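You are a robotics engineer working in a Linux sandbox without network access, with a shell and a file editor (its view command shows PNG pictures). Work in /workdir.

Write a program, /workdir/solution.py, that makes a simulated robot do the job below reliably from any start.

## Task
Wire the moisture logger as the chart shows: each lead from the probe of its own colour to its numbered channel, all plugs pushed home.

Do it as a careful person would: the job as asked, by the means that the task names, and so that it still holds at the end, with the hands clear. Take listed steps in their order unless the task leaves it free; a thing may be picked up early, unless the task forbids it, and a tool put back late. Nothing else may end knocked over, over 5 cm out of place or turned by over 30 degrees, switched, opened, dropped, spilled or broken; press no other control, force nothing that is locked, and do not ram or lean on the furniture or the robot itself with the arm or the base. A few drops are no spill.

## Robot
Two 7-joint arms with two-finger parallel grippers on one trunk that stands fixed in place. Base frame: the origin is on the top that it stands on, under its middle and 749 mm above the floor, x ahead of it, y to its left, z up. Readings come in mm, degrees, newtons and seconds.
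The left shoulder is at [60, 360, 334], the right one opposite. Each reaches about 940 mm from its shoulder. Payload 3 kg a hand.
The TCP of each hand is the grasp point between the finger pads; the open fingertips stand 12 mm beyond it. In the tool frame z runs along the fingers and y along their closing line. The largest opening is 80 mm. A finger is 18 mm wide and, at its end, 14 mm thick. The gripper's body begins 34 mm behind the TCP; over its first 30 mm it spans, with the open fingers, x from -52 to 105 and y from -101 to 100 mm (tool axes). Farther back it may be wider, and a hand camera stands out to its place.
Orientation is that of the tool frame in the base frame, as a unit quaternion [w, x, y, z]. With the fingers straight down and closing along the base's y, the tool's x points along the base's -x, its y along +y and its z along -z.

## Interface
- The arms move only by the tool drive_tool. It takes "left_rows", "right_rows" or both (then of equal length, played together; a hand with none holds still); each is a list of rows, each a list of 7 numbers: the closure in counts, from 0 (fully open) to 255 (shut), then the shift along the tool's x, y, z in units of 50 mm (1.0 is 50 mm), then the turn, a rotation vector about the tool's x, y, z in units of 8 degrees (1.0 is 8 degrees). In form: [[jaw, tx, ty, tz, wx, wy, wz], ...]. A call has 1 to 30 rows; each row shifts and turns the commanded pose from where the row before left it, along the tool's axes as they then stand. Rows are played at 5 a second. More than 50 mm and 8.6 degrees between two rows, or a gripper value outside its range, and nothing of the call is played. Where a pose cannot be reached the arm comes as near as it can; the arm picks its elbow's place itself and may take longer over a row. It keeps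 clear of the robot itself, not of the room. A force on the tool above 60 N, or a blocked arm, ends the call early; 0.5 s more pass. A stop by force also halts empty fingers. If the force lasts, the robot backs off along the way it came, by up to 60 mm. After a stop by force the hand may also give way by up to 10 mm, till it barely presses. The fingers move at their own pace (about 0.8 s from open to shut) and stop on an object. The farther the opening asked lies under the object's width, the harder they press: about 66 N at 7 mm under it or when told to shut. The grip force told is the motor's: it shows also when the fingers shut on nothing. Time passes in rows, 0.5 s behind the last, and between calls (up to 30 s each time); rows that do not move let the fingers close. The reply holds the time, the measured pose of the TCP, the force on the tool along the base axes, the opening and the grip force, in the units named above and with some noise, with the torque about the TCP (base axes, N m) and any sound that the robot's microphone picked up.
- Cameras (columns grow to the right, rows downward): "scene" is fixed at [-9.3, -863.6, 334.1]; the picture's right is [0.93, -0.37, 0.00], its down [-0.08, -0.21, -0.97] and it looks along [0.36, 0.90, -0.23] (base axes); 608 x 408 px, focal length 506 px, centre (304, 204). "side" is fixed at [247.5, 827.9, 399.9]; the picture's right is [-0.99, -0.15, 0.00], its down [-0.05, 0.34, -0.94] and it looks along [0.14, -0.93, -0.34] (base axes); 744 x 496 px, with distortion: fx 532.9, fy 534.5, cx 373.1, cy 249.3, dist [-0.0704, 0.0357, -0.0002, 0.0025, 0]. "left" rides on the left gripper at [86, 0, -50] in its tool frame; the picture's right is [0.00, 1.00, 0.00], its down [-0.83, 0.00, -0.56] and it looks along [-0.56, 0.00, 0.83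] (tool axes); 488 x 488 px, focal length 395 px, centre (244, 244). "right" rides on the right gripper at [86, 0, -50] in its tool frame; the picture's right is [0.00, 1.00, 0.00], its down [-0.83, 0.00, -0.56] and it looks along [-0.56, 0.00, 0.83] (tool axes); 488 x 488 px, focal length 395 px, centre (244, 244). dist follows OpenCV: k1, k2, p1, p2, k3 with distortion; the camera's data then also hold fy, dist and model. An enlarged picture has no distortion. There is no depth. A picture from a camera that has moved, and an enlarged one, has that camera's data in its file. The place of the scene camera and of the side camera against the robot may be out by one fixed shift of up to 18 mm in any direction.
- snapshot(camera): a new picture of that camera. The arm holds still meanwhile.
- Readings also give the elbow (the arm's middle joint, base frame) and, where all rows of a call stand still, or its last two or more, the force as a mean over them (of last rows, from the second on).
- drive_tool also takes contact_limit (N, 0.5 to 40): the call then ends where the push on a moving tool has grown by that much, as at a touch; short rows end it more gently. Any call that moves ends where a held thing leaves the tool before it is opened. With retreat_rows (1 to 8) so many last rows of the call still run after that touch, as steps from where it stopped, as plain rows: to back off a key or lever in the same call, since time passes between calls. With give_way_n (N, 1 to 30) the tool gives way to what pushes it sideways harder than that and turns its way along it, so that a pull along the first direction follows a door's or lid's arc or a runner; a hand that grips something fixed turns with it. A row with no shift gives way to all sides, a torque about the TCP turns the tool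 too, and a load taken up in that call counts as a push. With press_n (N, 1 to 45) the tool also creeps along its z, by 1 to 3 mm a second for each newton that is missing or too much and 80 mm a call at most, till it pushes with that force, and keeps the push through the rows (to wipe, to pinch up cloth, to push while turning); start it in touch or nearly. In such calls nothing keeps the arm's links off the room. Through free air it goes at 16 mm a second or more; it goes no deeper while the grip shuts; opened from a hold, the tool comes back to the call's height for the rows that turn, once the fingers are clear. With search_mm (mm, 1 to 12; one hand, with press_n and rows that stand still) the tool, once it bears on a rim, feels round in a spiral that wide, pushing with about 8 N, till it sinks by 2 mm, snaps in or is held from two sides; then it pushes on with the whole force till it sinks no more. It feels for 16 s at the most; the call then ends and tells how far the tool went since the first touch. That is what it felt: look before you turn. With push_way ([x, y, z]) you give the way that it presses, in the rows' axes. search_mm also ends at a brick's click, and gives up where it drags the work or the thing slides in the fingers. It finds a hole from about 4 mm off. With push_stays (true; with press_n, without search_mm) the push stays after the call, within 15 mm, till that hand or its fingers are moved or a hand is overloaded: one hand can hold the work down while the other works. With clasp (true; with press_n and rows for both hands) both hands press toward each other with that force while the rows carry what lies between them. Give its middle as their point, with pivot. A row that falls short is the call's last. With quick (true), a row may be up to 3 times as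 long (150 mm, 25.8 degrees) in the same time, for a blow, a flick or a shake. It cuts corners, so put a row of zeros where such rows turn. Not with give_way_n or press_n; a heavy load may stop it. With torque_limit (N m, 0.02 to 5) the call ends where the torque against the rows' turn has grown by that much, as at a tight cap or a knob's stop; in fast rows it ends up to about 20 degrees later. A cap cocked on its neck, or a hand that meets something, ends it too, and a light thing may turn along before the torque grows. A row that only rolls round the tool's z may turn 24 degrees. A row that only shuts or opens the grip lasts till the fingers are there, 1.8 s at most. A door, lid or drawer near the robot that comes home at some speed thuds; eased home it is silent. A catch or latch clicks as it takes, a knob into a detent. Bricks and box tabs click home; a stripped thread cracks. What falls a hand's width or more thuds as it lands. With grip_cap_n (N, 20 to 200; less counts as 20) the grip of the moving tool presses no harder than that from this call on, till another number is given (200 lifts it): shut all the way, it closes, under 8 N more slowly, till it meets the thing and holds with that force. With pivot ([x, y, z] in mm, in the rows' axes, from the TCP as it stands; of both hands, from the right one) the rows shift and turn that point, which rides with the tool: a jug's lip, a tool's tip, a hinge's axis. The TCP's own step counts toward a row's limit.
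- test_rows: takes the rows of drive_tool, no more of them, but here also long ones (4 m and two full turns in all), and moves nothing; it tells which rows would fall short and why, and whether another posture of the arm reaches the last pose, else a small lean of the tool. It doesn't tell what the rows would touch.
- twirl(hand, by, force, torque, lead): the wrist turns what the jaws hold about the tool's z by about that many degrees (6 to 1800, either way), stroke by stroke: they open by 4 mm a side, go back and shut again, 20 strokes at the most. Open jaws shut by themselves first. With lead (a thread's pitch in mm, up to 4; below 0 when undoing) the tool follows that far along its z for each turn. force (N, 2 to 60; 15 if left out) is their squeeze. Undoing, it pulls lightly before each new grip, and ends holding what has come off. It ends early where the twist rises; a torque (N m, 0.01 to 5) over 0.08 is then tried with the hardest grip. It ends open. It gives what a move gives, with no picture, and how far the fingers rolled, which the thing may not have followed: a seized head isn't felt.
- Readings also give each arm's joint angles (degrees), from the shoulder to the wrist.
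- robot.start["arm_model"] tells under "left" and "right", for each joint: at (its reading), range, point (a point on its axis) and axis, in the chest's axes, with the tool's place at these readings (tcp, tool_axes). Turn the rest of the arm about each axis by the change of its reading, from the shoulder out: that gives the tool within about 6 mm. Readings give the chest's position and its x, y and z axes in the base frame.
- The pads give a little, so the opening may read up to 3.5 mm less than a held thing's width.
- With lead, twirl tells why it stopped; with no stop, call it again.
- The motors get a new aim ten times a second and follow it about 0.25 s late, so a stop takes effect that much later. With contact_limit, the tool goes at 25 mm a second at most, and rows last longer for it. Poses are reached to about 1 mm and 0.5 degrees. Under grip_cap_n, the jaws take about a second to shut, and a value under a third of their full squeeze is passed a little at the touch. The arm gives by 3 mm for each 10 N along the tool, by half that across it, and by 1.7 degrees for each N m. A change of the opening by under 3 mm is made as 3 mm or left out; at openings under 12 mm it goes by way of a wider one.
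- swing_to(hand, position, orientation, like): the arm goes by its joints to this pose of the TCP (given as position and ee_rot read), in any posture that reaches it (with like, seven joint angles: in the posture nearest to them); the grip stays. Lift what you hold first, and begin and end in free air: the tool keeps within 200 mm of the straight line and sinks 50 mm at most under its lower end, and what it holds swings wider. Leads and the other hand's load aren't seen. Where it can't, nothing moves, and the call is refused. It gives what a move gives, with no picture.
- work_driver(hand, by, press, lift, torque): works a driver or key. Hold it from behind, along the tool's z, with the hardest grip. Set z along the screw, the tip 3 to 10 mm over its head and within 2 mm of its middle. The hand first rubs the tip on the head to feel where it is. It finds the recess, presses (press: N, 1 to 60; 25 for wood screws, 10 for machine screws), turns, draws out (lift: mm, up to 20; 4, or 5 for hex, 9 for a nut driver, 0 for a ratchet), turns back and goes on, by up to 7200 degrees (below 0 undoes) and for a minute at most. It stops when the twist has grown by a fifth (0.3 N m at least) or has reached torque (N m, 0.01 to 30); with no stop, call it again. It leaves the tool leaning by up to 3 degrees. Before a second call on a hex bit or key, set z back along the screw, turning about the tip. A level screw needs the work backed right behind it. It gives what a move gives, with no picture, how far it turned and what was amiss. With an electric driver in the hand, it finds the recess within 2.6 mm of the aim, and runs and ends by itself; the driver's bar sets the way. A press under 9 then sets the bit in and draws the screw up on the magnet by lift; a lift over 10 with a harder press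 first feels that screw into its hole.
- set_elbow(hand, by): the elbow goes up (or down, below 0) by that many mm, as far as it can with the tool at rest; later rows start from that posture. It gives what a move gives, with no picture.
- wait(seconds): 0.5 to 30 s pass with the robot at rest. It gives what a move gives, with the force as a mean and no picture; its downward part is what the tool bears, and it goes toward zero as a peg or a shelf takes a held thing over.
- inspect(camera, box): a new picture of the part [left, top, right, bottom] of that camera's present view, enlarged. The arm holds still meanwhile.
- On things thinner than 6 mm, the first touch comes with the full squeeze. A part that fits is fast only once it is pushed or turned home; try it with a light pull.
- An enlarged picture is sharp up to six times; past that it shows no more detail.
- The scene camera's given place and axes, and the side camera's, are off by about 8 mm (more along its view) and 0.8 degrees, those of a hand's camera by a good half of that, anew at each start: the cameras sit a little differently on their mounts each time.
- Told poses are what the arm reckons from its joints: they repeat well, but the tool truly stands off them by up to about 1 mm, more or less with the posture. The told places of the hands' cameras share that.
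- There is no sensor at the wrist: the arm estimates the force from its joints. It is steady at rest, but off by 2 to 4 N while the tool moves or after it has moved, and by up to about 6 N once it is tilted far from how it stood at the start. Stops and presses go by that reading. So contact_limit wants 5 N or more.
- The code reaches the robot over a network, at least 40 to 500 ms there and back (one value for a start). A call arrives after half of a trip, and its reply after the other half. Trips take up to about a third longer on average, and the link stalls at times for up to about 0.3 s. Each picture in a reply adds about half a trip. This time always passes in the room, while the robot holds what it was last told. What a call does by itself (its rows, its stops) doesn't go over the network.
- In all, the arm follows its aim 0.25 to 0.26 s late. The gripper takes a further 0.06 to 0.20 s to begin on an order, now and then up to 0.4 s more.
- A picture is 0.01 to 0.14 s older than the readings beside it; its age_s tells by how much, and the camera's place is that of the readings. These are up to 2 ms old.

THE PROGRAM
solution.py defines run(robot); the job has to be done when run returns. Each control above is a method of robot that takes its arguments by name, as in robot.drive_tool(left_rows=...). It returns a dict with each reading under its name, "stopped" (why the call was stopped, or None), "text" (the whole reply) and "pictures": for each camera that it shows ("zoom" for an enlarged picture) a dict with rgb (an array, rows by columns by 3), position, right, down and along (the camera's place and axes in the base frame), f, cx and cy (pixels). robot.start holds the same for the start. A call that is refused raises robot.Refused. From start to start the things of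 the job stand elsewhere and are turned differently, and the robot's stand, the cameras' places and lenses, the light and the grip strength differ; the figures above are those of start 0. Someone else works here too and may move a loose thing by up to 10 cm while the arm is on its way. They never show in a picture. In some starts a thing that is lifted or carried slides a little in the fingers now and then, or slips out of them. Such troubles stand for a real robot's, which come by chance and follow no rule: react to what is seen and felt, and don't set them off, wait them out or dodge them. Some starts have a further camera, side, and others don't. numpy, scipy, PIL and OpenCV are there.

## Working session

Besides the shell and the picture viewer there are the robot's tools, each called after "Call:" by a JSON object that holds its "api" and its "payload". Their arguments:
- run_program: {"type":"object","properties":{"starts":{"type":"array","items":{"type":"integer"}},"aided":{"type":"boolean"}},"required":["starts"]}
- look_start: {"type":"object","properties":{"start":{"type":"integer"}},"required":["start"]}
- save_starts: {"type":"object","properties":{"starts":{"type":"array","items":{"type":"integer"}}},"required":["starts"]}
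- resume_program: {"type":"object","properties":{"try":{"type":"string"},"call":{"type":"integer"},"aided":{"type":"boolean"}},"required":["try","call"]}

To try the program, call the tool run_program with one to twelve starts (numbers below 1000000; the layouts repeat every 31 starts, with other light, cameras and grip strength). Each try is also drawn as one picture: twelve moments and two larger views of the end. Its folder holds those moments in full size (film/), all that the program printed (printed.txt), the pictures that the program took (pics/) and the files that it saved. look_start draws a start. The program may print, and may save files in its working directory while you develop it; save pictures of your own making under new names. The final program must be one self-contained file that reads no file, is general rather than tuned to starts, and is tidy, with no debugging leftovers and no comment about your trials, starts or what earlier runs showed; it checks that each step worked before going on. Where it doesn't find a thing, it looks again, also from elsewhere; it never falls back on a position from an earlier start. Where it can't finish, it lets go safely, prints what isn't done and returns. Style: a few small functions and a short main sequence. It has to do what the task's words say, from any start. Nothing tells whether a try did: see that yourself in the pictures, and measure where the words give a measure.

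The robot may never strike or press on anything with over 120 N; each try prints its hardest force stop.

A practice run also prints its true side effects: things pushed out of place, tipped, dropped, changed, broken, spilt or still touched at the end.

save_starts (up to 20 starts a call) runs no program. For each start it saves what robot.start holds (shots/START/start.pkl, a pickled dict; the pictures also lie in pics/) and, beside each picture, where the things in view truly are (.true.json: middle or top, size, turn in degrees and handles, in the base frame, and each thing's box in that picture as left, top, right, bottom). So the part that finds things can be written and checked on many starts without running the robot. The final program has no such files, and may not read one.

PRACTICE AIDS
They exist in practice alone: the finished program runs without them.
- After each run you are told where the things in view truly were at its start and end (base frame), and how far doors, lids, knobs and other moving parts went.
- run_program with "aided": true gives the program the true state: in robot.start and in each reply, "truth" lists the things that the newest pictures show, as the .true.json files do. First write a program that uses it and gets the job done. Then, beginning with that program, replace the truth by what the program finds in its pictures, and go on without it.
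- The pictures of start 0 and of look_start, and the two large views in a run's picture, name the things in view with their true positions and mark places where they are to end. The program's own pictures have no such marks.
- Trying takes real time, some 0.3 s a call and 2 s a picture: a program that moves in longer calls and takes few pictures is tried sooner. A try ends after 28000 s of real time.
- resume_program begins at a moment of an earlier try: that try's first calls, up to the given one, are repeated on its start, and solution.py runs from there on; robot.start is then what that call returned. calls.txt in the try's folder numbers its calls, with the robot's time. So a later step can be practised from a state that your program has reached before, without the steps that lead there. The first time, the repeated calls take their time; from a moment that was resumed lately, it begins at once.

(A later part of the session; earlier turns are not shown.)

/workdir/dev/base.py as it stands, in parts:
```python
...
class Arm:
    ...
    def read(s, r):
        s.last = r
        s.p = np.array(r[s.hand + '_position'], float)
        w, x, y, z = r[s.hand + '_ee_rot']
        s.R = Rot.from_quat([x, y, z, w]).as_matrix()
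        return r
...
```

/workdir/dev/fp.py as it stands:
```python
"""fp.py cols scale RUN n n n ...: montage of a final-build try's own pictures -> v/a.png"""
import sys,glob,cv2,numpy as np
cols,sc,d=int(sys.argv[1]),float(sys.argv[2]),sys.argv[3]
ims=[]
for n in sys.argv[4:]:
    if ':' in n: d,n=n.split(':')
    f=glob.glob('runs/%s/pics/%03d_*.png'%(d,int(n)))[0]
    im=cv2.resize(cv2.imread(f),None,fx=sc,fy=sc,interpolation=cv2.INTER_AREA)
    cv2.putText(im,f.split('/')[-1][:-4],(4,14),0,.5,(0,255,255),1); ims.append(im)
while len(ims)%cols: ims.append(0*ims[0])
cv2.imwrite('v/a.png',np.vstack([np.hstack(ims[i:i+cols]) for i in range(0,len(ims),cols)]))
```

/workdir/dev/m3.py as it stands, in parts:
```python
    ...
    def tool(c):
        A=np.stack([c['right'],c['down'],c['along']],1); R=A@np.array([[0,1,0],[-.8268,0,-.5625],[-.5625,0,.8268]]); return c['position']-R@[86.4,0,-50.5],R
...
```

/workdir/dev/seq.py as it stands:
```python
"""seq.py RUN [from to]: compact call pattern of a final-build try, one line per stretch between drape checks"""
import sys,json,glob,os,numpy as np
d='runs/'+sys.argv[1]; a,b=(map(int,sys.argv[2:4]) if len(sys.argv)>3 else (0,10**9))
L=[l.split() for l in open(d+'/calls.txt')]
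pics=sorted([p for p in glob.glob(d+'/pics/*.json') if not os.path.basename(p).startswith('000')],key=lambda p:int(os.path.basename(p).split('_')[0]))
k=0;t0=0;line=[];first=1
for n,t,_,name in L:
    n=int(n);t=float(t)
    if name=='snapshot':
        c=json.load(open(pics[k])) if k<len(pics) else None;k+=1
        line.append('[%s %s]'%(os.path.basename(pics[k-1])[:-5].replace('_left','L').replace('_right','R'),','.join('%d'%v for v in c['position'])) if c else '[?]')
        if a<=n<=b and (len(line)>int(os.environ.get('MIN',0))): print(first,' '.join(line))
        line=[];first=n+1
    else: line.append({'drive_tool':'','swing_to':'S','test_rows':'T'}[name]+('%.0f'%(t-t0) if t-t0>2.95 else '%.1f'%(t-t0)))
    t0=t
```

View /workdir/v/a.png

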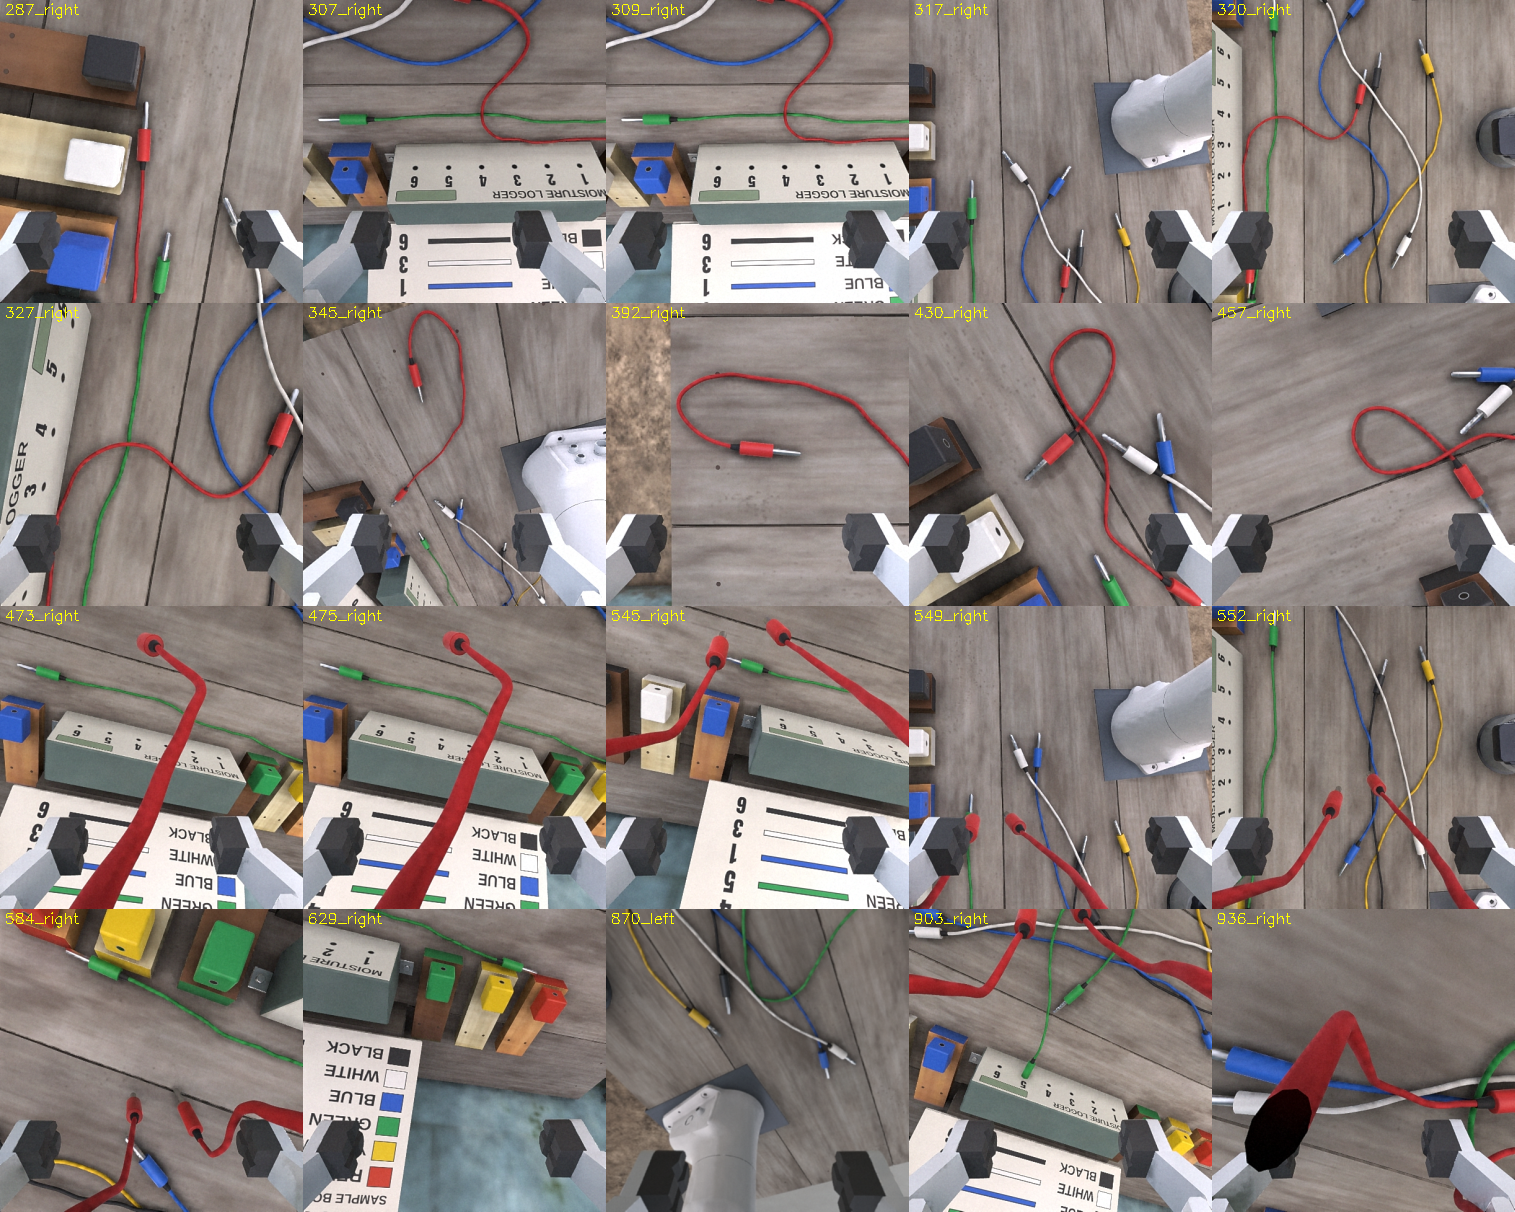

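```bash
cd /workdir && python3 - <<'EOF'
import glob,re
for f in sorted(glob.glob('runs/0[23]*/trace.txt')):
    L=open(f).read().split('\n'); 
    for i,l in enumerate(L):
        m=re.search(r'force on the tool[^.]*?(\d+(?:\.\d+)?) N',l)
        if m and float(m.group(1))>=55:
            def t(k):
                try: return float(L[k].split()[1])
                except: return 0
            print(f[5:-10],l.split()[0],l.split()[4].split('/')[-4:],[round(t(k)-t(k-1),1) for k in range(i-2,i+4)],l[m.start()-20:m.end()+100][:130])
EOF
cat runs/039_start3105/pics/936_right.json; echo; cat runs/039_start3105/pics/925_right.json | head -c 400
```

```text
023_start6 449 ['carry_out', 'let_go', 'set_fingers', 'drive'] [2.9, 0.0, 1.2, 0.9, 11.7, 3.2]  1 (left hand): the force on the tool passed its limit at 74 N (the readings are from after the stop); the commanded pose is now t
023_start8 164 ['carry_out', 'take', 'set_fingers', 'drive'] [3.0, 1.8, 1.0, 0.0, 2.5, 3.9]  1 (left hand): the force on the tool passed its limit at 60 N (the readings are from after the stop); the commanded pose is now t
023_start8 595 ['take', 'move', '<genexpr>', 'drive'] [2.0, 3.3, 2.1, 1.2, 0.0, 27.1] 6 (right hand): the force on the tool passed its limit at 60 N (the readings are from after the stop); the commanded pose is now t
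025_start17 498 ['rise', 'move', '<genexpr>', 'drive'] [3.1, 2.0, 2.6, 3.0, 3.2, 2.8] 4 (right hand): the force on the tool passed its limit at 73 N (the readings are from after the stop); the commanded pose is now t
025_start17 499 ['rise', 'move', '<genexpr>', 'drive'] [2.0, 2.6, 3.0, 3.2, 2.8, 2.3] 5 (right hand): the force on the tool passed its limit at 83 N (the readings are from after the stop); the commanded pose is now t
025_start17 500 ['rise', 'move', '<genexpr>', 'drive'] [2.6, 3.0, 3.2, 2.8, 2.3, 0.0] 8 (right hand): the force on the tool passed its limit at 72 N (the readings are from after the stop); the commanded pose is now t
025_start17 501 ['rise', 'move', '<genexpr>', 'drive'] [3.0, 3.2, 2.8, 2.3, 0.0, 3.3] 5 (right hand): the force on the tool passed its limit at 83 N (the readings are from after the stop); the commanded pose is now t
025_start17 504 ['rise', 'move', '<genexpr>', 'drive'] [2.3, 0.0, 3.3, 2.9, 3.2, 2.9] 4 (right hand): the force on the tool passed its limit at 73 N (the readings are from after the stop); the commanded pose is now t
025_start17 505 ['rise', 'move', '<genexpr>', 'drive'] [0.0, 3.3, 2.9, 3.2, 2.9, 1.2] 5 (right hand): the force on the tool passed its limit at 86 N (the readings are from after the stop); the commanded pose is now t
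025_start17 506 ['rise', 'move', '<genexpr>', 'drive'] [3.3, 2.9, 3.2, 2.9, 1.2, 0.0] 7 (right hand): the force on the tool passed its limit at 74 N (the readings are from after the stop); the commanded pose is now t
025_start17 507 ['rise', 'move', '<genexpr>', 'drive'] [2.9, 3.2, 2.9, 1.2, 0.0, 3.3] 5 (right hand): the force on the tool passed its limit at 82 N (the readings are from after the stop); the commanded pose is now t
025_start17 510 ['rise', 'move', '<genexpr>', 'drive'] [1.2, 0.0, 3.3, 2.8, 3.4, 3.0] 4 (right hand): the force on the tool passed its limit at 74 N (the readings are from after the stop); the commanded pose is now t
025_start17 511 ['rise', 'move', '<genexpr>', 'drive'] [0.0, 3.3, 2.8, 3.4, 3.0, 1.6] 5 (right hand): the force on the tool passed its limit at 77 N (the readings are from after the stop); the commanded pose is now t
025_start17 512 ['rise', 'move', '<genexpr>', 'drive'] [3.3, 2.8, 3.4, 3.0, 1.6, 1.5] 8 (right hand): the force on the tool passed its limit at 73 N (the readings are from after the stop); the commanded pose is now t
025_start17 513 ['rise', 'move', '<genexpr>', 'drive'] [2.8, 3.4, 3.0, 1.6, 1.5, 1.2] 6 (right hand): the force on the tool passed its limit at 84 N (the readings are from after the stop); the commanded pose is now t
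025_start17 514 ['look', 'look_from', 'swing', 'swing_once'] [3.4, 3.0, 1.6, 1.5, 1.2, 0.0] d (right hand): the force on the tool passed its limit at 75 N (the readings are from after the stop); the commanded pose is now t
025_start17 515 ['look', 'look_from', 'swing', 'swing_once'] [3.0, 1.6, 1.5, 1.2, 0.0, 3.1] d (right hand): the force on the tool passed its limit at 71 N (the readings are from after the stop); the commanded pose is now t
025_start17 518 ['rise', 'move', '<genexpr>', 'drive'] [1.2, 0.0, 3.1, 1.8, 2.3, 2.1] 3 (right hand): the force on the tool passed its limit at 75 N (the readings are from after the stop); the commanded pose is now t
025_start17 519 ['rise', 'move', '<genexpr>', 'drive'] [0.0, 3.1, 1.8, 2.3, 2.1, 1.6] 4 (right hand): the force on the tool passed its limit at 79 N (the readings are from after the stop); the commanded pose is now t
025_start17 520 ['rise', 'move', '<genexpr>', 'drive'] [3.1, 1.8, 2.3, 2.1, 1.6, 1.5] 7 (right hand): the force on the tool passed its limit at 73 N (the readings are from after the stop); the commanded pose is now t
025_start17 521 ['rise', 'move', '<genexpr>', 'drive'] [1.8, 2.3, 2.1, 1.6, 1.5, -1254.1] 4 (right hand): the force on the tool passed its limit at 78 N (the readings are from after the stop); the commanded pose is now t
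025_start17 522 ['look_down', 'park', 'swing', 'swing_once'] [2.3, 2.1, 1.6, 1.5, -1254.1, 1257.3] d (right hand): the force on the tool passed its limit at 74 N (the readings are from after the stop); the commanded pose is now t
025_start17 523 ['look_down', 'park', 'swing', 'swing_once'] [2.1, 1.6, 1.5, -1254.1, 1257.3, -1257.3] d (right hand): the force on the tool passed its limit at 89 N (the readings are from after the stop); the commanded pose is now t
025_start17 623 ['rise', 'move', '<genexpr>', 'drive'] [-1354.0, 1357.9, 2.0, 1.7, 2.0, 1.9] 3 (right hand): the force on the tool passed its limit at 84 N (the readings are from after the stop); the commanded pose is now t
025_start17 624 ['rise', 'move', '<genexpr>', 'drive'] [1357.9, 2.0, 1.7, 2.0, 1.9, 1.6] 4 (right hand): the force on the tool passed its limit at 79 N (the readings are from after the stop); the commanded pose is now t
025_start17 625 ['rise', 'move', '<genexpr>', 'drive'] [2.0, 1.7, 2.0, 1.9, 1.6, 1.7] 6 (right hand): the force on the tool passed its limit at 72 N (the readings are from after the stop); the commanded pose is now t
025_start17 626 ['rise', 'move', '<genexpr>', 'drive'] [1.7, 2.0, 1.9, 1.6, 1.7, 6.3] 4 (right hand): the force on the tool passed its limit at 77 N (the readings are from after the stop); the commanded pose is now t
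025_start17 627 ['get_ready', 'approach', 'swing', 'swing_once'] [2.0, 1.9, 1.6, 1.7, 6.3, 6.4] d (right hand): the force on the tool passed its limit at 96 N (the readings are from after the stop); the commanded pose is now t
025_start17 628 ['get_ready', 'approach', 'swing', 'swing_once'] [1.9, 1.6, 1.7, 6.3, 6.4, 2.0] d (right hand): the force on the tool passed its limit at 88 N (the readings are from after the stop); the commanded pose is now t
025_start17 629 ['rise', 'move', '<genexpr>', 'drive'] [1.6, 1.7, 6.3, 6.4, 2.0, 1.9] 3 (right hand): the force on the tool passed its limit at 92 N (the readings are from after the stop); the commanded pose is now t
025_start17 630 ['rise', 'move', '<genexpr>', 'drive'] [1.7, 6.3, 6.4, 2.0, 1.9, 1.5] 4 (right hand): the force on the tool passed its limit at 66 N (the readings are from after the stop); the commanded pose is now t
025_start17 631 ['rise', 'move', '<genexpr>', 'drive'] [6.3, 6.4, 2.0, 1.9, 1.5, 1.5] 6 (right hand): the force on the tool passed its limit at 69 N (the readings are from after the stop); the commanded pose is now t
025_start17 632 ['rise', 'move', '<genexpr>', 'drive'] [6.4, 2.0, 1.9, 1.5, 1.5, -1388.4] 5 (right hand): the force on the tool passed its limit at 66 N (the readings are from after the stop); the commanded pose is now t
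025_start17 633 ['look', 'park', 'swing', 'swing_once'] [2.0, 1.9, 1.5, 1.5, -1388.4, 1391.5] d (right hand): the force on the tool passed its limit at 72 N (the readings are from after the stop); the commanded pose is now t
025_start17 634 ['look', 'park', 'swing', 'swing_once'] [1.9, 1.5, 1.5, -1388.4, 1391.5, -1391.5] d (right hand): the force on the tool passed its limit at 89 N (the readings are from after the stop); the commanded pose is now t
025_start17 659 ['rise', 'move', '<genexpr>', 'drive'] [-1413.6, 1417.6, 6.3, 6.4, 2.1, 1.9] 3 (right hand): the force on the tool passed its limit at 80 N (the readings are from after the stop); the commanded pose is now t
025_start17 660 ['rise', 'move', '<genexpr>', 'drive'] [1417.6, 6.3, 6.4, 2.1, 1.9, 1.8] 4 (right hand): the force on the tool passed its limit at 67 N (the readings are from after the stop); the commanded pose is now t
025_start17 661 ['rise', 'move', '<genexpr>', 'drive'] [6.3, 6.4, 2.1, 1.9, 1.8, 1.7] 6 (right hand): the force on the tool passed its limit at 65 N (the readings are from after the stop); the commanded pose is now t
025_start17 662 ['rise', 'move', '<genexpr>', 'drive'] [6.4, 2.1, 1.9, 1.8, 1.7, 6.6] 5 (right hand): the force on the tool passed its limit at 66 N (the readings are from after the stop); the commanded pose is now t
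025_start17 663 ['get_ready', 'approach', 'swing', 'swing_once'] [2.1, 1.9, 1.8, 1.7, 6.6, 6.4] d (right hand): the force on the tool passed its limit at 77 N (the readings are from after the stop); the commanded pose is now t
025_start17 664 ['get_ready', 'approach', 'swing', 'swing_once'] [1.9, 1.8, 1.7, 6.6, 6.4, 2.1] d (right hand): the force on the tool passed its limit at 83 N (the readings are from after the stop); the commanded pose is now t
025_start17 665 ['rise', 'move', '<genexpr>', 'drive'] [1.8, 1.7, 6.6, 6.4, 2.1, 1.7] 3 (right hand): the force on the tool passed its limit at 73 N (the readings are from after the stop); the commanded pose is now t
025_start17 666 ['rise', 'move', '<genexpr>', 'drive'] [1.7, 6.6, 6.4, 2.1, 1.7, 1.5] 4 (right hand): the force on the tool passed its limit at 68 N (the readings are from after the stop); the commanded pose is now t
025_start17 667 ['rise', 'move', '<genexpr>', 'drive'] [6.6, 6.4, 2.1, 1.7, 1.5, 1.6] 6 (right hand): the force on the tool passed its limit at 70 N (the readings are from after the stop); the commanded pose is now t
025_start17 668 ['rise', 'move', '<genexpr>', 'drive'] [6.4, 2.1, 1.7, 1.5, 1.6, -1457.7] 4 (right hand): the force on the tool passed its limit at 68 N (the readings are from after the stop); the commanded pose is now t
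025_start17 669 ['approach', 'park', 'swing', 'swing_once'] [2.1, 1.7, 1.5, 1.6, -1457.7, 1460.8] d (right hand): the force on the tool passed its limit at 89 N (the readings are from after the stop); the commanded pose is now t
025_start17 670 ['approach', 'park', 'swing', 'swing_once'] [1.7, 1.5, 1.6, -1457.7, 1460.8, -1460.8] d (right hand): the force on the tool passed its limit at 85 N (the readings are from after the stop); the commanded pose is now t
025_start17 742 ['rise', 'move', '<genexpr>', 'drive'] [1.4, 1.4, 7.4, 1.3, 1.1, 1.8] 4 (right hand): the force on the tool passed its limit at 79 N (the readings are from after the stop); the commanded pose is now t
025_start17 745 ['rise', 'move', '<genexpr>', 'drive'] [1.3, 1.1, 1.8, -1589.4, 0, 1593.1] 4 (right hand): the force on the tool passed its limit at 63 N (the readings are from after the stop) (hand on the other arm); the
025_start17 750 ['rise', 'move', '<genexpr>', 'drive'] [1593.1, 0.0, 3.3, 2.9, 1.2, 3.0] 4 (right hand): the force on the tool passed its limit at 74 N (the readings are from after the stop); the commanded pose is now t
025_start17 751 ['rise', 'move', '<genexpr>', 'drive'] [0.0, 3.3, 2.9, 1.2, 3.0, -1603.5] 5 (right hand): the force on the tool passed its limit at 80 N (the readings are from after the stop); the commanded pose is now t
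025_start17 753 ['rise', 'move', '<genexpr>', 'drive'] [2.9, 1.2, 3.0, -1603.5, 0, 1605.7] 7 (right hand): the force on the tool passed its limit at 68 N (the readings are from after the stop) (hand on the other arm); the
025_start17 758 ['rise', 'move', '<genexpr>', 'drive'] [1605.7, 0.0, 3.4, 2.8, 1.1, 2.9] 4 (right hand): the force on the tool passed its limit at 74 N (the readings are from after the stop); the commanded pose is now t
025_start17 759 ['rise', 'move', '<genexpr>', 'drive'] [0.0, 3.4, 2.8, 1.1, 2.9, 1.8] 5 (right hand): the force on the tool passed its limit at 76 N (the readings are from after the stop); the commanded pose is now t
025_start17 761 ['rise', 'move', '<genexpr>', 'drive'] [2.8, 1.1, 2.9, 1.8, -1617.7, 1619.4] 7 (right hand): the force on the tool passed its limit at 67 N (the readings are from after the stop) (hand on the other arm); the
025_start17 762 ['look', 'look_from', 'swing', 'swing_once'] [1.1, 2.9, 1.8, -1617.7, 1619.4, 0.0] d (right hand): the force on the tool passed its limit at 93 N (the readings are from after the stop); the commanded pose is now t
025_start17 766 ['rise', 'move', '<genexpr>', 'drive'] [1619.4, 0.0, 2.9, 1.6, 1.4, 1.9] 3 (right hand): the force on the tool passed its limit at 85 N (the readings are from after the stop); the commanded pose is now t
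025_start17 767 ['rise', 'move', '<genexpr>', 'drive'] [0.0, 2.9, 1.6, 1.4, 1.9, 2.1] 4 (right hand): the force on the tool passed its limit at 78 N (the readings are from after the stop); the commanded pose is now t
025_start17 769 ['rise', 'move', '<genexpr>', 'drive'] [1.6, 1.4, 1.9, 2.1, -1629.3, 1631.0] 5 (right hand): the force on the tool passed its limit at 72 N (the readings are from after the stop); the commanded pose is now t
025_start17 770 ['look_down', 'look_from', 'swing', 'swing_once'] [1.4, 1.9, 2.1, -1629.3, 1631.0, 0.0] d (right hand): the force on the tool passed its limit at 76 N (the readings are from after the stop); the commanded pose is now t
025_start17 774 ['rise', 'move', '<genexpr>', 'drive'] [1631.0, 0.0, 3.0, 1.7, 1.6, 2.7] 3 (right hand): the force on the tool passed its limit at 90 N (the readings are from after the stop); the commanded pose is now t
025_start17 775 ['rise', 'move', '<genexpr>', 'drive'] [0.0, 3.0, 1.7, 1.6, 2.7, -1640.0] 4 (right hand): the force on the tool passed its limit at 74 N (the readings are from after the stop); the commanded pose is now t
025_start17 777 ['rise', 'move', '<genexpr>', 'drive'] [1.7, 1.6, 2.7, -1640.0, 0, 1648.5] 6 (right hand): the force on the tool passed its limit at 69 N (the readings are from after the stop); the commanded pose is now t
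025_start17 780 ['rise', 'move', '<genexpr>', 'drive'] [-1640.0, 0, 1648.5, 1.7, 1.1, 2.2] 3 (right hand): the force on the tool passed its limit at 74 N (the readings are from after the stop); the commanded pose is now t
025_start17 783 ['rise', 'move', '<genexpr>', 'drive'] [1.7, 1.1, 2.2, -1653.5, 0, 1661.4] 6 (right hand): the force on the tool passed its limit at 64 N (the readings are from after the stop); the commanded pose is now t
025_start17 786 ['rise', 'move', '<genexpr>', 'drive'] [-1653.5, 0, 1661.4, 6.6, 1.9, 1.9] 3 (right hand): the force on the tool passed its limit at 80 N (the readings are from after the stop); the commanded pose is now t
025_start17 787 ['rise', 'move', '<genexpr>', 'drive'] [0, 1661.4, 6.6, 1.9, 1.9, 1.5] 4 (right hand): the force on the tool passed its limit at 63 N (the readings are from after the stop); the commanded pose is now t
025_start17 789 ['rise', 'move', '<genexpr>', 'drive'] [6.6, 1.9, 1.9, 1.5, 1.6, 1.6] 5 (right hand): the force on the tool passed its limit at 64 N (the readings are from after the stop); the commanded pose is now t
< truncated lines 69-337 >
...rt17 1266 ['rise', 'move', '<genexpr>', 'drive'] [1.3, 0.0, 4.1, 1.7, 2.3, 2.0] 3 (right hand): the force on the tool passed its limit at 90 N (the readings are from after the stop); the commanded pose is now t
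025_start17 1267 ['rise', 'move', '<genexpr>', 'drive'] [0.0, 4.1, 1.7, 2.3, 2.0, 1.5] 4 (right hand): the force on the tool passed its limit at 79 N (the readings are from after the stop); the commanded pose is now t
025_start17 1268 ['rise', 'move', '<genexpr>', 'drive'] [4.1, 1.7, 2.3, 2.0, 1.5, 1.6] 7 (right hand): the force on the tool passed its limit at 71 N (the readings are from after the stop); the commanded pose is now t
025_start17 1269 ['rise', 'move', '<genexpr>', 'drive'] [1.7, 2.3, 2.0, 1.5, 1.6, 3.2] 5 (right hand): the force on the tool passed its limit at 67 N (the readings are from after the stop); the commanded pose is now t
025_start17 1270 ['look_down', 'park', 'swing', 'swing_once'] [2.3, 2.0, 1.5, 1.6, 3.2, 2.2] d (right hand): the force on the tool passed its limit at 81 N (the readings are from after the stop); the commanded pose is now t
025_start17 1271 ['look_down', 'park', 'swing', 'swing_once'] [2.0, 1.5, 1.6, 3.2, 2.2, 1.8] d (right hand): the force on the tool passed its limit at 72 N (the readings are from after the stop); the commanded pose is now t
025_start17 1276 ['rise', 'move', '<genexpr>', 'drive'] [1.8, 0.0, 5.2, 2.3, 1.2, 2.4]  5 (left hand): the force on the tool passed its limit at 68 N (the readings are from after the stop) (hand on the other arm); the
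025_start17 1285 ['take', 'move', '<genexpr>', 'drive'] [2728.0, 0.0, 2.1, 1.7, 1.8, 3.4] 3 (right hand): the force on the tool passed its limit at 78 N (the readings are from after the stop) (hand on the other arm); the
025_start17 1314 ['rise', 'move', '<genexpr>', 'drive'] [-2765.0, 2768.9, 2.7, 2.6, 1.6, 3.3] 4 (right hand): the force on the tool passed its limit at 82 N (the readings are from after the stop); the commanded pose is now t
025_start17 1315 ['rise', 'move', '<genexpr>', 'drive'] [2768.9, 2.7, 2.6, 1.6, 3.3, 2.0] 5 (right hand): the force on the tool passed its limit at 77 N (the readings are from after the stop); the commanded pose is now t
025_start17 1317 ['rise', 'move', '<genexpr>', 'drive'] [2.6, 1.6, 3.3, 2.0, 1.7, 6.3] 7 (right hand): the force on the tool passed its limit at 70 N (the readings are from after the stop); the commanded pose is now t
025_start17 1318 ['get_ready', 'approach', 'swing', 'swing_once'] [1.6, 3.3, 2.0, 1.7, 6.3, 6.5] d (right hand): the force on the tool passed its limit at 83 N (the readings are from after the stop); the commanded pose is now t
025_start17 1319 ['get_ready', 'approach', 'swing', 'swing_once'] [3.3, 2.0, 1.7, 6.3, 6.5, 2.5] d (right hand): the force on the tool passed its limit at 85 N (the readings are from after the stop); the commanded pose is now t
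025_start17 1320 ['rise', 'move', '<genexpr>', 'drive'] [2.0, 1.7, 6.3, 6.5, 2.5, 2.4] 3 (right hand): the force on the tool passed its limit at 73 N (the readings are from after the stop); the commanded pose is now t
025_start17 1321 ['rise', 'move', '<genexpr>', 'drive'] [1.7, 6.3, 6.5, 2.5, 2.4, 1.6] 4 (right hand): the force on the tool passed its limit at 67 N (the readings are from after the stop); the commanded pose is now t
025_start17 1322 ['rise', 'move', '<genexpr>', 'drive'] [6.3, 6.5, 2.5, 2.4, 1.6, 1.7] 6 (right hand): the force on the tool passed its limit at 63 N (the readings are from after the stop); the commanded pose is now t
025_start17 1323 ['rise', 'move', '<genexpr>', 'drive'] [6.5, 2.5, 2.4, 1.6, 1.7, 2.9] 5 (right hand): the force on the tool passed its limit at 65 N (the readings are from after the stop); the commanded pose is now t
025_start17 1324 ['look', 'park', 'swing', 'swing_once'] [2.5, 2.4, 1.6, 1.7, 2.9, 1.1] d (right hand): the force on the tool passed its limit at 97 N (the readings are from after the stop); the commanded pose is now t
025_start17 1325 ['look', 'park', 'swing', 'swing_once'] [2.4, 1.6, 1.7, 2.9, 1.1, 0.0] d (right hand): the force on the tool passed its limit at 82 N (the readings are from after the stop); the commanded pose is now t
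025_start17 1340 ['rise', 'move', '<genexpr>', 'drive'] [0.0, 9.3, 6.4, 6.5, 2.1, 1.9] 3 (right hand): the force on the tool passed its limit at 84 N (the readings are from after the stop); the commanded pose is now t
025_start17 1341 ['rise', 'move', '<genexpr>', 'drive'] [9.3, 6.4, 6.5, 2.1, 1.9, 1.9] 4 (right hand): the force on the tool passed its limit at 66 N (the readings are from after the stop); the commanded pose is now t
025_start17 1342 ['rise', 'move', '<genexpr>', 'drive'] [6.4, 6.5, 2.1, 1.9, 1.9, 1.7] 6 (right hand): the force on the tool passed its limit at 68 N (the readings are from after the stop); the commanded pose is now t
025_start17 1343 ['rise', 'move', '<genexpr>', 'drive'] [6.5, 2.1, 1.9, 1.9, 1.7, 1.1] 4 (right hand): the force on the tool passed its limit at 64 N (the readings are from after the stop); the commanded pose is now t
025_start17 1344 ['look_down', 'look_from', 'swing', 'swing_once'] [2.1, 1.9, 1.9, 1.7, 1.1, 0.0] d (right hand): the force on the tool passed its limit at 88 N (the readings are from after the stop); the commanded pose is now t
025_start17 1345 ['look_down', 'look_from', 'swing', 'swing_once'] [1.9, 1.9, 1.7, 1.1, 0.0, 4.7] d (right hand): the force on the tool passed its limit at 93 N (the readings are from after the stop); the commanded pose is now t
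025_start17 1348 ['rise', 'move', '<genexpr>', 'drive'] [1.1, 0.0, 4.7, 1.6, 2.1, 2.0] 3 (right hand): the force on the tool passed its limit at 93 N (the readings are from after the stop); the commanded pose is now t
025_start17 1349 ['rise', 'move', '<genexpr>', 'drive'] [0.0, 4.7, 1.6, 2.1, 2.0, 1.8] 4 (right hand): the force on the tool passed its limit at 84 N (the readings are from after the stop); the commanded pose is now t
025_start17 1350 ['rise', 'move', '<genexpr>', 'drive'] [4.7, 1.6, 2.1, 2.0, 1.8, 1.6] 6 (right hand): the force on the tool passed its limit at 72 N (the readings are from after the stop); the commanded pose is now t
025_start17 1351 ['rise', 'move', '<genexpr>', 'drive'] [1.6, 2.1, 2.0, 1.8, 1.6, 6.7] 5 (right hand): the force on the tool passed its limit at 70 N (the readings are from after the stop); the commanded pose is now t
025_start17 1352 ['get_ready', 'approach', 'swing', 'swing_once'] [2.1, 2.0, 1.8, 1.6, 6.7, 6.3] d (right hand): the force on the tool passed its limit at 76 N (the readings are from after the stop); the commanded pose is now t
025_start17 1353 ['get_ready', 'approach', 'swing', 'swing_once'] [2.0, 1.8, 1.6, 6.7, 6.3, 2.1] d (right hand): the force on the tool passed its limit at 72 N (the readings are from after the stop); the commanded pose is now t
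025_start17 1354 ['rise', 'move', '<genexpr>', 'drive'] [1.8, 1.6, 6.7, 6.3, 2.1, 2.0] 3 (right hand): the force on the tool passed its limit at 83 N (the readings are from after the stop); the commanded pose is now t
025_start17 1355 ['rise', 'move', '<genexpr>', 'drive'] [1.6, 6.7, 6.3, 2.1, 2.0, 1.9] 3 (right hand): the force on the tool passed its limit at 69 N (the readings are from after the stop); the commanded pose is now t
025_start17 1356 ['rise', 'move', '<genexpr>', 'drive'] [6.7, 6.3, 2.1, 2.0, 1.9, 1.7] 6 (right hand): the force on the tool passed its limit at 68 N (the readings are from after the stop); the commanded pose is now t
025_start17 1357 ['rise', 'move', '<genexpr>', 'drive'] [6.3, 2.1, 2.0, 1.9, 1.7, 6.6] 4 (right hand): the force on the tool passed its limit at 66 N (the readings are from after the stop); the commanded pose is now t
025_start17 1358 ['get_ready', 'approach', 'swing', 'swing_once'] [2.1, 2.0, 1.9, 1.7, 6.6, 6.5] d (right hand): the force on the tool passed its limit at 82 N (the readings are from after the stop); the commanded pose is now t
025_start17 1359 ['get_ready', 'approach', 'swing', 'swing_once'] [2.0, 1.9, 1.7, 6.6, 6.5, 2.4] d (right hand): the force on the tool passed its limit at 83 N (the readings are from after the stop); the commanded pose is now t
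025_start17 1360 ['rise', 'move', '<genexpr>', 'drive'] [1.9, 1.7, 6.6, 6.5, 2.4, 2.3] 3 (right hand): the force on the tool passed its limit at 75 N (the readings are from after the stop); the commanded pose is now t
025_start17 1361 ['rise', 'move', '<genexpr>', 'drive'] [1.7, 6.6, 6.5, 2.4, 2.3, 1.9] 4 (right hand): the force on the tool passed its limit at 72 N (the readings are from after the stop); the commanded pose is now t
025_start17 1362 ['rise', 'move', '<genexpr>', 'drive'] [6.6, 6.5, 2.4, 2.3, 1.9, 1.6] 7 (right hand): the force on the tool passed its limit at 68 N (the readings are from after the stop); the commanded pose is now t
025_start17 1363 ['rise', 'move', '<genexpr>', 'drive'] [6.5, 2.4, 2.3, 1.9, 1.6, 6.8] 5 (right hand): the force on the tool passed its limit at 67 N (the readings are from after the stop); the commanded pose is now t
025_start17 1364 ['get_ready', 'approach', 'swing', 'swing_once'] [2.4, 2.3, 1.9, 1.6, 6.8, 3.2] d (right hand): the force on the tool passed its limit at 77 N (the readings are from after the stop); the commanded pose is now t
025_start17 1365 ['get_ready', 'approach', 'swing', 'swing_once'] [2.3, 1.9, 1.6, 6.8, 3.2, 2.1] d (right hand): the force on the tool passed its limit at 82 N (the readings are from after the stop); the commanded pose is now t
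025_start17 1366 ['rise', 'move', '<genexpr>', 'drive'] [1.9, 1.6, 6.8, 3.2, 2.1, 1.9] 3 (right hand): the force on the tool passed its limit at 83 N (the readings are from after the stop); the commanded pose is now t
025_start17 1367 ['rise', 'move', '<genexpr>', 'drive'] [1.6, 6.8, 3.2, 2.1, 1.9, 1.7] 4 (right hand): the force on the tool passed its limit at 70 N (the readings are from after the stop); the commanded pose is now t
025_start17 1368 ['rise', 'move', '<genexpr>', 'drive'] [6.8, 3.2, 2.1, 1.9, 1.7, 1.6] 6 (right hand): the force on the tool passed its limit at 68 N (the readings are from after the stop); the commanded pose is now t
025_start17 1369 ['rise', 'move', '<genexpr>', 'drive'] [3.2, 2.1, 1.9, 1.7, 1.6, 1.4] 4 (right hand): the force on the tool passed its limit at 68 N (the readings are from after the stop); the commanded pose is now t
025_start17 1370 ['look', 'look_from', 'swing', 'swing_once'] [2.1, 1.9, 1.7, 1.6, 1.4, 0.0] d (right hand): the force on the tool passed its limit at 73 N (the readings are from after the stop); the commanded pose is now t
025_start17 1371 ['look', 'look_from', 'swing', 'swing_once'] [1.9, 1.7, 1.6, 1.4, 0.0, 2.6] d (right hand): the force on the tool passed its limit at 103 N (the readings are from after the stop); the commanded pose is now 
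025_start18 446 ['carry_out', 'take', 'set_fingers', 'drive'] [3.4, 2.1, 1.4, 0.0, 2.2, 10.3] 1 (right hand): the force on the tool passed its limit at 60 N (the readings are from after the stop); the commanded pose is now t
025_start19 493 ['take', 'move', '<genexpr>', 'drive'] [2.0, 3.4, 2.1, 1.2, 0.0, 0.9] 6 (right hand): the force on the tool passed its limit at 64 N (the readings are from after the stop); the commanded pose is now t
029_start28 1139 ['press_from_behind', 'press', 'bear', 'drive'] [1.8, 1.8, 1.7, 1.8, 1.8, 1.8]  5 (left hand): the force on the tool passed its limit at 60 N (the readings are from after the stop); the commanded pose is now t
029_start32 2054 ['carry_out', 'take', 'set_fingers', 'drive'] [3.1, 2.0, 1.5, 0.0, 2.0, 22.5]  1 (left hand): the force on the tool passed its limit at 60 N (the readings are from after the stop); the commanded pose is now t
029_start36 709 ['take', 'move', '<genexpr>', 'drive'] [2.5, 3.7, 2.3, 1.3, 0.0, 1.6] 6 (right hand): the force on the tool passed its limit at 60 N (the readings are from after the stop); the commanded pose is now t
029_start48 301 ['carry_out', 'take', 'set_fingers', 'drive'] [3.0, 1.9, 0.9, 0.0, 1.1, 2.0]  1 (left hand): the force on the tool passed its limit at 60 N (the readings are from after the stop); the commanded pose is now t
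031_start127 889 ['take', 'move', '<genexpr>', 'drive'] [2.1, 3.5, 2.3, 1.2, 0.0, 1.3]  6 (left hand): the force on the tool passed its limit at 60 N (the readings are from after the stop); the commanded pose is now t
031_start130 610 ['carry_out', 'take', 'set_fingers', 'drive'] [3.1, 1.9, 1.2, 0.0, 2.3, 2.0]  1 (left hand): the force on the tool passed its limit at 60 N (the readings are from after the stop); the commanded pose is now t
034_start139 1380 ['press_from_behind', 'press', 'bear', 'drive'] [1.6, 1.7, 1.2, 1.7, 1.7, 1.6]  4 (left hand): the force on the tool passed its limit at 60 N (the readings are from after the stop); the commanded pose is now t
034_start142 865 ['carry_out', 'take', 'set_fingers', 'drive'] [3.1, 2.2, 1.5, 0.0, 1.8, 2.0]  1 (left hand): the force on the tool passed its limit at 60 N (the readings are from after the stop); the commanded pose is now t
034_start142 1299 ['take', 'move', '<genexpr>', 'drive'] [2.1, 3.5, 2.1, 1.1, 0.0, 1.2] 6 (right hand): the force on the tool passed its limit at 60 N (the readings are from after the stop); the commanded pose is now t
034_start143 460 ['take', 'move', '<genexpr>', 'drive'] [1.9, 3.4, 1.8, 1.0, 0.0, 0.9] 6 (right hand): the force on the tool passed its limit at 60 N (the readings are from after the stop); the commanded pose is now t
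035_start144 837 ['carry_out', 'take', 'set_fingers', 'drive'] [3.3, 2.2, 1.7, 0.0, 2.0, 2.1]  1 (left hand): the force on the tool passed its limit at 67 N (the readings are from after the stop); the commanded pose is now t
035_start144 986 ['take', 'move', '<genexpr>', 'drive'] [2.4, 3.6, 2.2, 2.2, 0.0, 1.6] 6 (right hand): the force on the tool passed its limit at 60 N (the readings are from after the stop); the commanded pose is now t
035_start146 847 ['take', 'move', '<genexpr>', 'drive'] [2.4, 3.6, 2.4, 1.2, 0.0, 1.4] 6 (right hand): the force on the tool passed its limit at 60 N (the readings are from after the stop); the commanded pose is now t
035_start148 968 ['take', 'move', '<genexpr>', 'drive'] [2.6, 3.6, 2.2, 1.3, 0.0, 1.3]  6 (left hand): the force on the tool passed its limit at 60 N (the readings are from after the stop); the commanded pose is now t
035_start169 1194 ['take', 'move', '<genexpr>', 'drive'] [2.8, 3.3, 2.1, 1.2, 0.0, 1.0] 6 (right hand): the force on the tool passed its limit at 69 N (the readings are from after the stop); the commanded pose is now t
{"position": [195.4, -300.7, 107.8], "right": [-0.3975, 0.9176, -0.004], "down": [0.7582, 0.3308, 0.562], "along": [0.517, 0.2203, -0.8271], "f": 395.1, "cx": 244.0, "cy": 244.0, "age_s": 0.028}
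{"position": [207.8, -22.6, 390.6], "right": [-0.4058, 0.914, 0.003], "down": [0.7596, 0.3354, 0.5573], "along": [0.5083, 0.2284, -0.8303], "f": 395.1, "cx": 244.0, "cy": 244.0, "age_s": 0.036}
```

```bash
cd /workdir; python3 - <<'EOF'
import re
for d,n in (('035_start144',837),('035_start144',986),('035_start169',1194),('034_start142',865),('034_start143',460)):
    print(d)
    for l in open('runs/%s/trace.txt'%d):
        w=l.split()
        if w[0].isdigit() and n-2<=int(w[0])<=n+1 and w[2]!='snapshot':
            l=re.sub(r' joint=\S+','',l); w=l.split()
            print('  ',w[0],w[1],' '.join(w[5:])[:260])
EOF
```

```text
035_start144
   835 1876.6 posit=[317.7,-191.1,26.9] ft_fo=[0.7,0.4,0.7] grip_=44.5
   836 1878.8 posit=[317.2,-191.5,17.5] ft_fo=[1.3,-0.2,2.5] grip_=44.7 stopped in row 6 (left hand): the force on the tool changed by as much as was asked; the commanded pose now lies on the row's line, as far along as the tool got
   837 1880.5 posit=[317.1,-191.3,18.8] ft_fo=[0.5,0.9,1.6] grip_=9.8 stops so far: 1, the hardest at 67 N stopped in row 1 (left hand): the force on the tool passed its limit at 67 N (the readings are from after the stop); the commanded pose is now the measured one
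035_start144
   984 2273.8 posit=[295.9,-405.2,87.9] ft_fo=[-1.7,-0.6,-0.1] grip_=22.9 stops so far: 1, the hardest at 67 N
   985 2277.4 posit=[295.9,-405.5,20.3] ft_fo=[-0.4,-1.4,0.7] grip_=22.9 stops so far: 1, the hardest at 67 N
   986 2279.6 posit=[296.4,-406.1,7.8] ft_fo=[-1.3,0.6,-2.0] grip_=22.9 stops so far: 2, the hardest at 67 N stopped in row 6 (right hand): the force on the tool passed its limit at 60 N (the readings are from after the stop); the commanded pose is now the measured one
   987 2281.8 posit=[296.4,-406.0,7.7] ft_fo=[-1.5,0.6,-2.0] grip_=12.9 stops so far: 2, the hardest at 67 N
035_start169
   1192 2571.6 posit=[128.9,-127.7,85.2] ft_fo=[0.1,-0.7,1.3] grip_=20.4 stops so far: 1
   1193 2574.9 posit=[128.9,-127.3,17.0] ft_fo=[1.1,1.1,0.6] grip_=20.4 stops so far: 1
   1194 2577.0 posit=[129.0,-127.3,5.8] ft_fo=[3.2,-0.5,3.5] grip_=20.4 stops so far: 2, the hardest at 69 N stopped in row 6 (right hand): the force on the tool passed its limit at 69 N (the readings are from after the stop); the commanded pose is now the measured one
   1195 2578.2 posit=[129.1,-127.1,5.4] ft_fo=[3.2,1.8,2.5] grip_=12.6 stops so far: 2, the hardest at 69 N
034_start142
   863 1814.6 posit=[301.2,-85.7,28.0] ft_fo=[2.0,0.6,4.2] grip_=44.8
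   864 1816.8 posit=[301.2,-86.0,19.3] ft_fo=[2.2,1.6,4.6] grip_=44.8 stopped in row 6 (left hand): the force on the tool changed by as much as was asked; the commanded pose now lies on the row's line, as far along as the tool got
   865 1818.3 posit=[301.7,-87.2,21.8] ft_fo=[1.0,1.1,4.2] grip_=0.0 stops so far: 1, the hardest at 60 N stopped in row 1 (left hand): the force on the tool passed its limit at 60 N (the readings are from after the stop); the commanded pose is now the measured one
034_start143
   458 853.6 posit=[296.7,-502.8,92.7] ft_fo=[-1.9,-0.5,1.3] grip_=21.5
   459 857.0 posit=[297.3,-502.1,24.4] ft_fo=[-0.4,0.4,2.1] grip_=21.5
   460 858.8 posit=[296.9,-502.1,14.6] ft_fo=[-0.9,-0.7,0.5] grip_=21.5 stops so far: 1, the hardest at 60 N stopped in row 6 (right hand): the force on the tool passed its limit at 60 N (the readings are from after the stop); the commanded pose is now the measured one
   461 859.8 posit=[296.9,-502.2,14.6] ft_fo=[-0.8,-0.6,0.7] grip_=12.6 stops so far: 1, the hardest at 60 N
```

```bash
cd /workdir && python3 dev/seq.py 039_start3111 1035 1222 | cut -c1-150 | grep -v '^[0-9]* S[0-9.]* 1.[0-9] \['; grep -c . runs/040_start3111/calls.txt
```

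```text
1037 S2.2 1.2 1.1 [1111L 334,-134,368]
1041 S4 S2.6 1.8 1.2 [1116R 281,-73,250]
1046 2.7 S3 T0.4 2.2 4 2.5 1.3 1.2 34 1.5 14 1.9 2.0 1.9 1.9 2.0 1.9 1.9 2.0 1.9 1.9 1.9 2.0 1.9 2.0 1.9 2.0 1.9 33 1.4 2.3 1.5 13 1.7 [1153R 214,-70,
1081 1.6 [1155R 214,-70,410]
1092 S4 S4 1.9 1.1 [1169L 282,-70,248]
1097 2.8 S3 T0.4 2.1 4 2.4 1.3 1.2 18 1.6 18 2.0 1.9 1.9 2.0 2.0 1.9 1.9 17 1.3 2.2 1.6 13 1.7 [1195L 360,-72,398]
1122 1.6 [1197L 360,-72,398]
1130 S2.1 1.2 1.1 [1207L 333,-134,368]
1134 S4 S2.6 1.8 1.1 [1212R 202,-155,251]
1139 2.7 S2.3 T0.4 2.7 4 2.6 2.0 1.2 36 1.6 4 1.9 2.0 1.9 1.9 2.0 1.9 1.9 1.9 1.9 2.0 1.9 1.7 1.9 2.3 1.3 11 1.6 [1241R 361,-537,411]
1168 1.7 [1244R 361,-537,411]
1179 S4 S3 1.9 1.9 [1258L 239,-160,249]
1184 2.7 S2.8 T0.4 2.2 4 2.3 1.4 1.1 13 1.5 5 1.9 1.9 1.9 2.0 1.9 1.9 2.0 1.9 1.9 2.0 1.9 1.9 1.8 1.7 1.7 1.4 2.2 1.5 12 1.6 [1290L 466,-192,397]
1216 1.6 [1292L 466,-192,397]
991
```

Call:
{"api": "resume_program", "payload": {"try": "039_start3111", "call": 1107}}

```text
start 3111: the program ran to its end; ended at 2690 s after 0 calls; force stops 0; side effects: mp black lead b is still touched; picture: runs/041_start3111/film.png
truly, at the start (base frame, mm): red lead middle [401.0, -17.0, -1.0]; red plug middle [406.0, 251.0, 3.0], turned -1.0 degrees; red plug middle [395.0, -285.0, 3.0], turned 178.0 degrees; yellow lead middle [180.0, -10.0, 0.0]; yellow plug middle [303.0, 207.0, 3.0], turned 178.0 degrees; yellow plug middle [157.0, -257.0, 3.0], turned 26.0 degrees; green lead middle [424.0, -134.0, -1.0]; green plug middle [433.0, 132.0, 3.0], turned -170.0 degrees; green plug middle [379.0, -396.0, 3.0], turned -14.0 degrees; blue lead middle [316.0, -140.0, 0.0]; blue plug middle [310.0, 102.0, 3.0], turned -131.0 degrees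; blue plug middle [269.0, -395.0, 3.0], turned 5.0 degrees; white lead middle [340.0, -54.0, -1.0]; white plug middle [350.0, 214.0, 3.0], turned -2.0 degrees; white plug middle [329.0, -322.0, 3.0], turned 177.0 degrees; black lead middle [193.0, -81.0, -1.0]
truly, at the end (base frame, mm): red lead middle [347.0, 88.0, 16.0]; red plug middle [447.0, -67.0, 44.0], turned -92.0 degrees; yellow lead middle [339.0, 11.0, 19.0]; yellow plug middle [444.0, -162.0, 44.0], turned 88.0 degrees; green lead middle [337.0, -63.0, 14.0]; green plug middle [452.0, 81.0, 44.0], turned 87.0 degrees; green plug middle [443.0, -211.0, 44.0], turned -93.0 degrees; blue lead middle [332.0, -183.0, 20.0]; blue plug middle [449.0, -19.0, 44.0], turned 88.0 degrees; blue plug middle [438.0, -358.0, 44.0], turned 88.0 degrees; white lead middle [356.0, -277.0, 19.0]; white plug middle [446.0, -115.0, 44.0], turned 86.0 degrees; white plug middle [435.0, -448.0, 44.0], turned 88.0 degrees; black lead middle [205.0, -272.0, 5.0]; black plug middle [212.0, -153.0, 3.0], turned -85.0 degrees; black plug middle [413.0, -264.0, 52.0], turned 118.0 degrees
t: 2690.0
left_position: [401.2, -263.2, 51.2]
left_ee_rot: [0.0, 0.997, -0.017, 0.071]
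left_ft_force: [-7.7, -1.2, 4.5]
left_mean force: [-8.26, -1.53, -1.11]
left_torque: [0.24, -0.27, 0.0]
left_grip_width: 13.0
left_grip_force: 22.2
left_joint angles: [58.6, 48.6, 4.3, 89.4, -16.2, 39.2, -108.4]
left_elbow: [206.1, 107.9, 481.1]
right_position: [386.1, -311.8, 723.5]
right_ee_rot: [0.003, -0.074, 0.997, -0.001]
right_ft_force: [-2.3, -0.4, 1.3]
right_mean force: [-2.27, -0.44, 1.22]
right_torque: [0.04, -0.15, 0.24]
right_grip_width: 80.0
right_grip_force: 0.0
right_joint angles: [8.0, -22.1, 0.3, 80.3, 0.1, 121.5, -0.2]
right_elbow: [18.0, -366.0, 657.9]
left joints allow a turn about the tool's z of: [120.0, -260.0]
the left tool went since the first touch: [1.4, -6.0, 1.5]
chest position: [-0.1, -0.0, 333.9]
chest axes: [[1.0, 0.0, 0.0], [0.0, 1.0, 0.0], [0.0, 0.0, 1.0]]
```

```bash
cd /workdir; python3 dev/fp.py 4 0.62 039_start3111 1116 1169 1212 1258; grep -l 'stops so far' runs/0[23]*/trace.txt | tr '\n' ' ' | sed 's/runs.//g; s/.trace.txt//g'; echo
```

```text
023_start6 023_start8 025_start17 025_start18 025_start19 029_start28 029_start32 029_start36 029_start48 031_start127 031_start130 034_start139 034_start142 034_start143 035_start144 035_start146 035_start148 035_start156 035_start169 
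```

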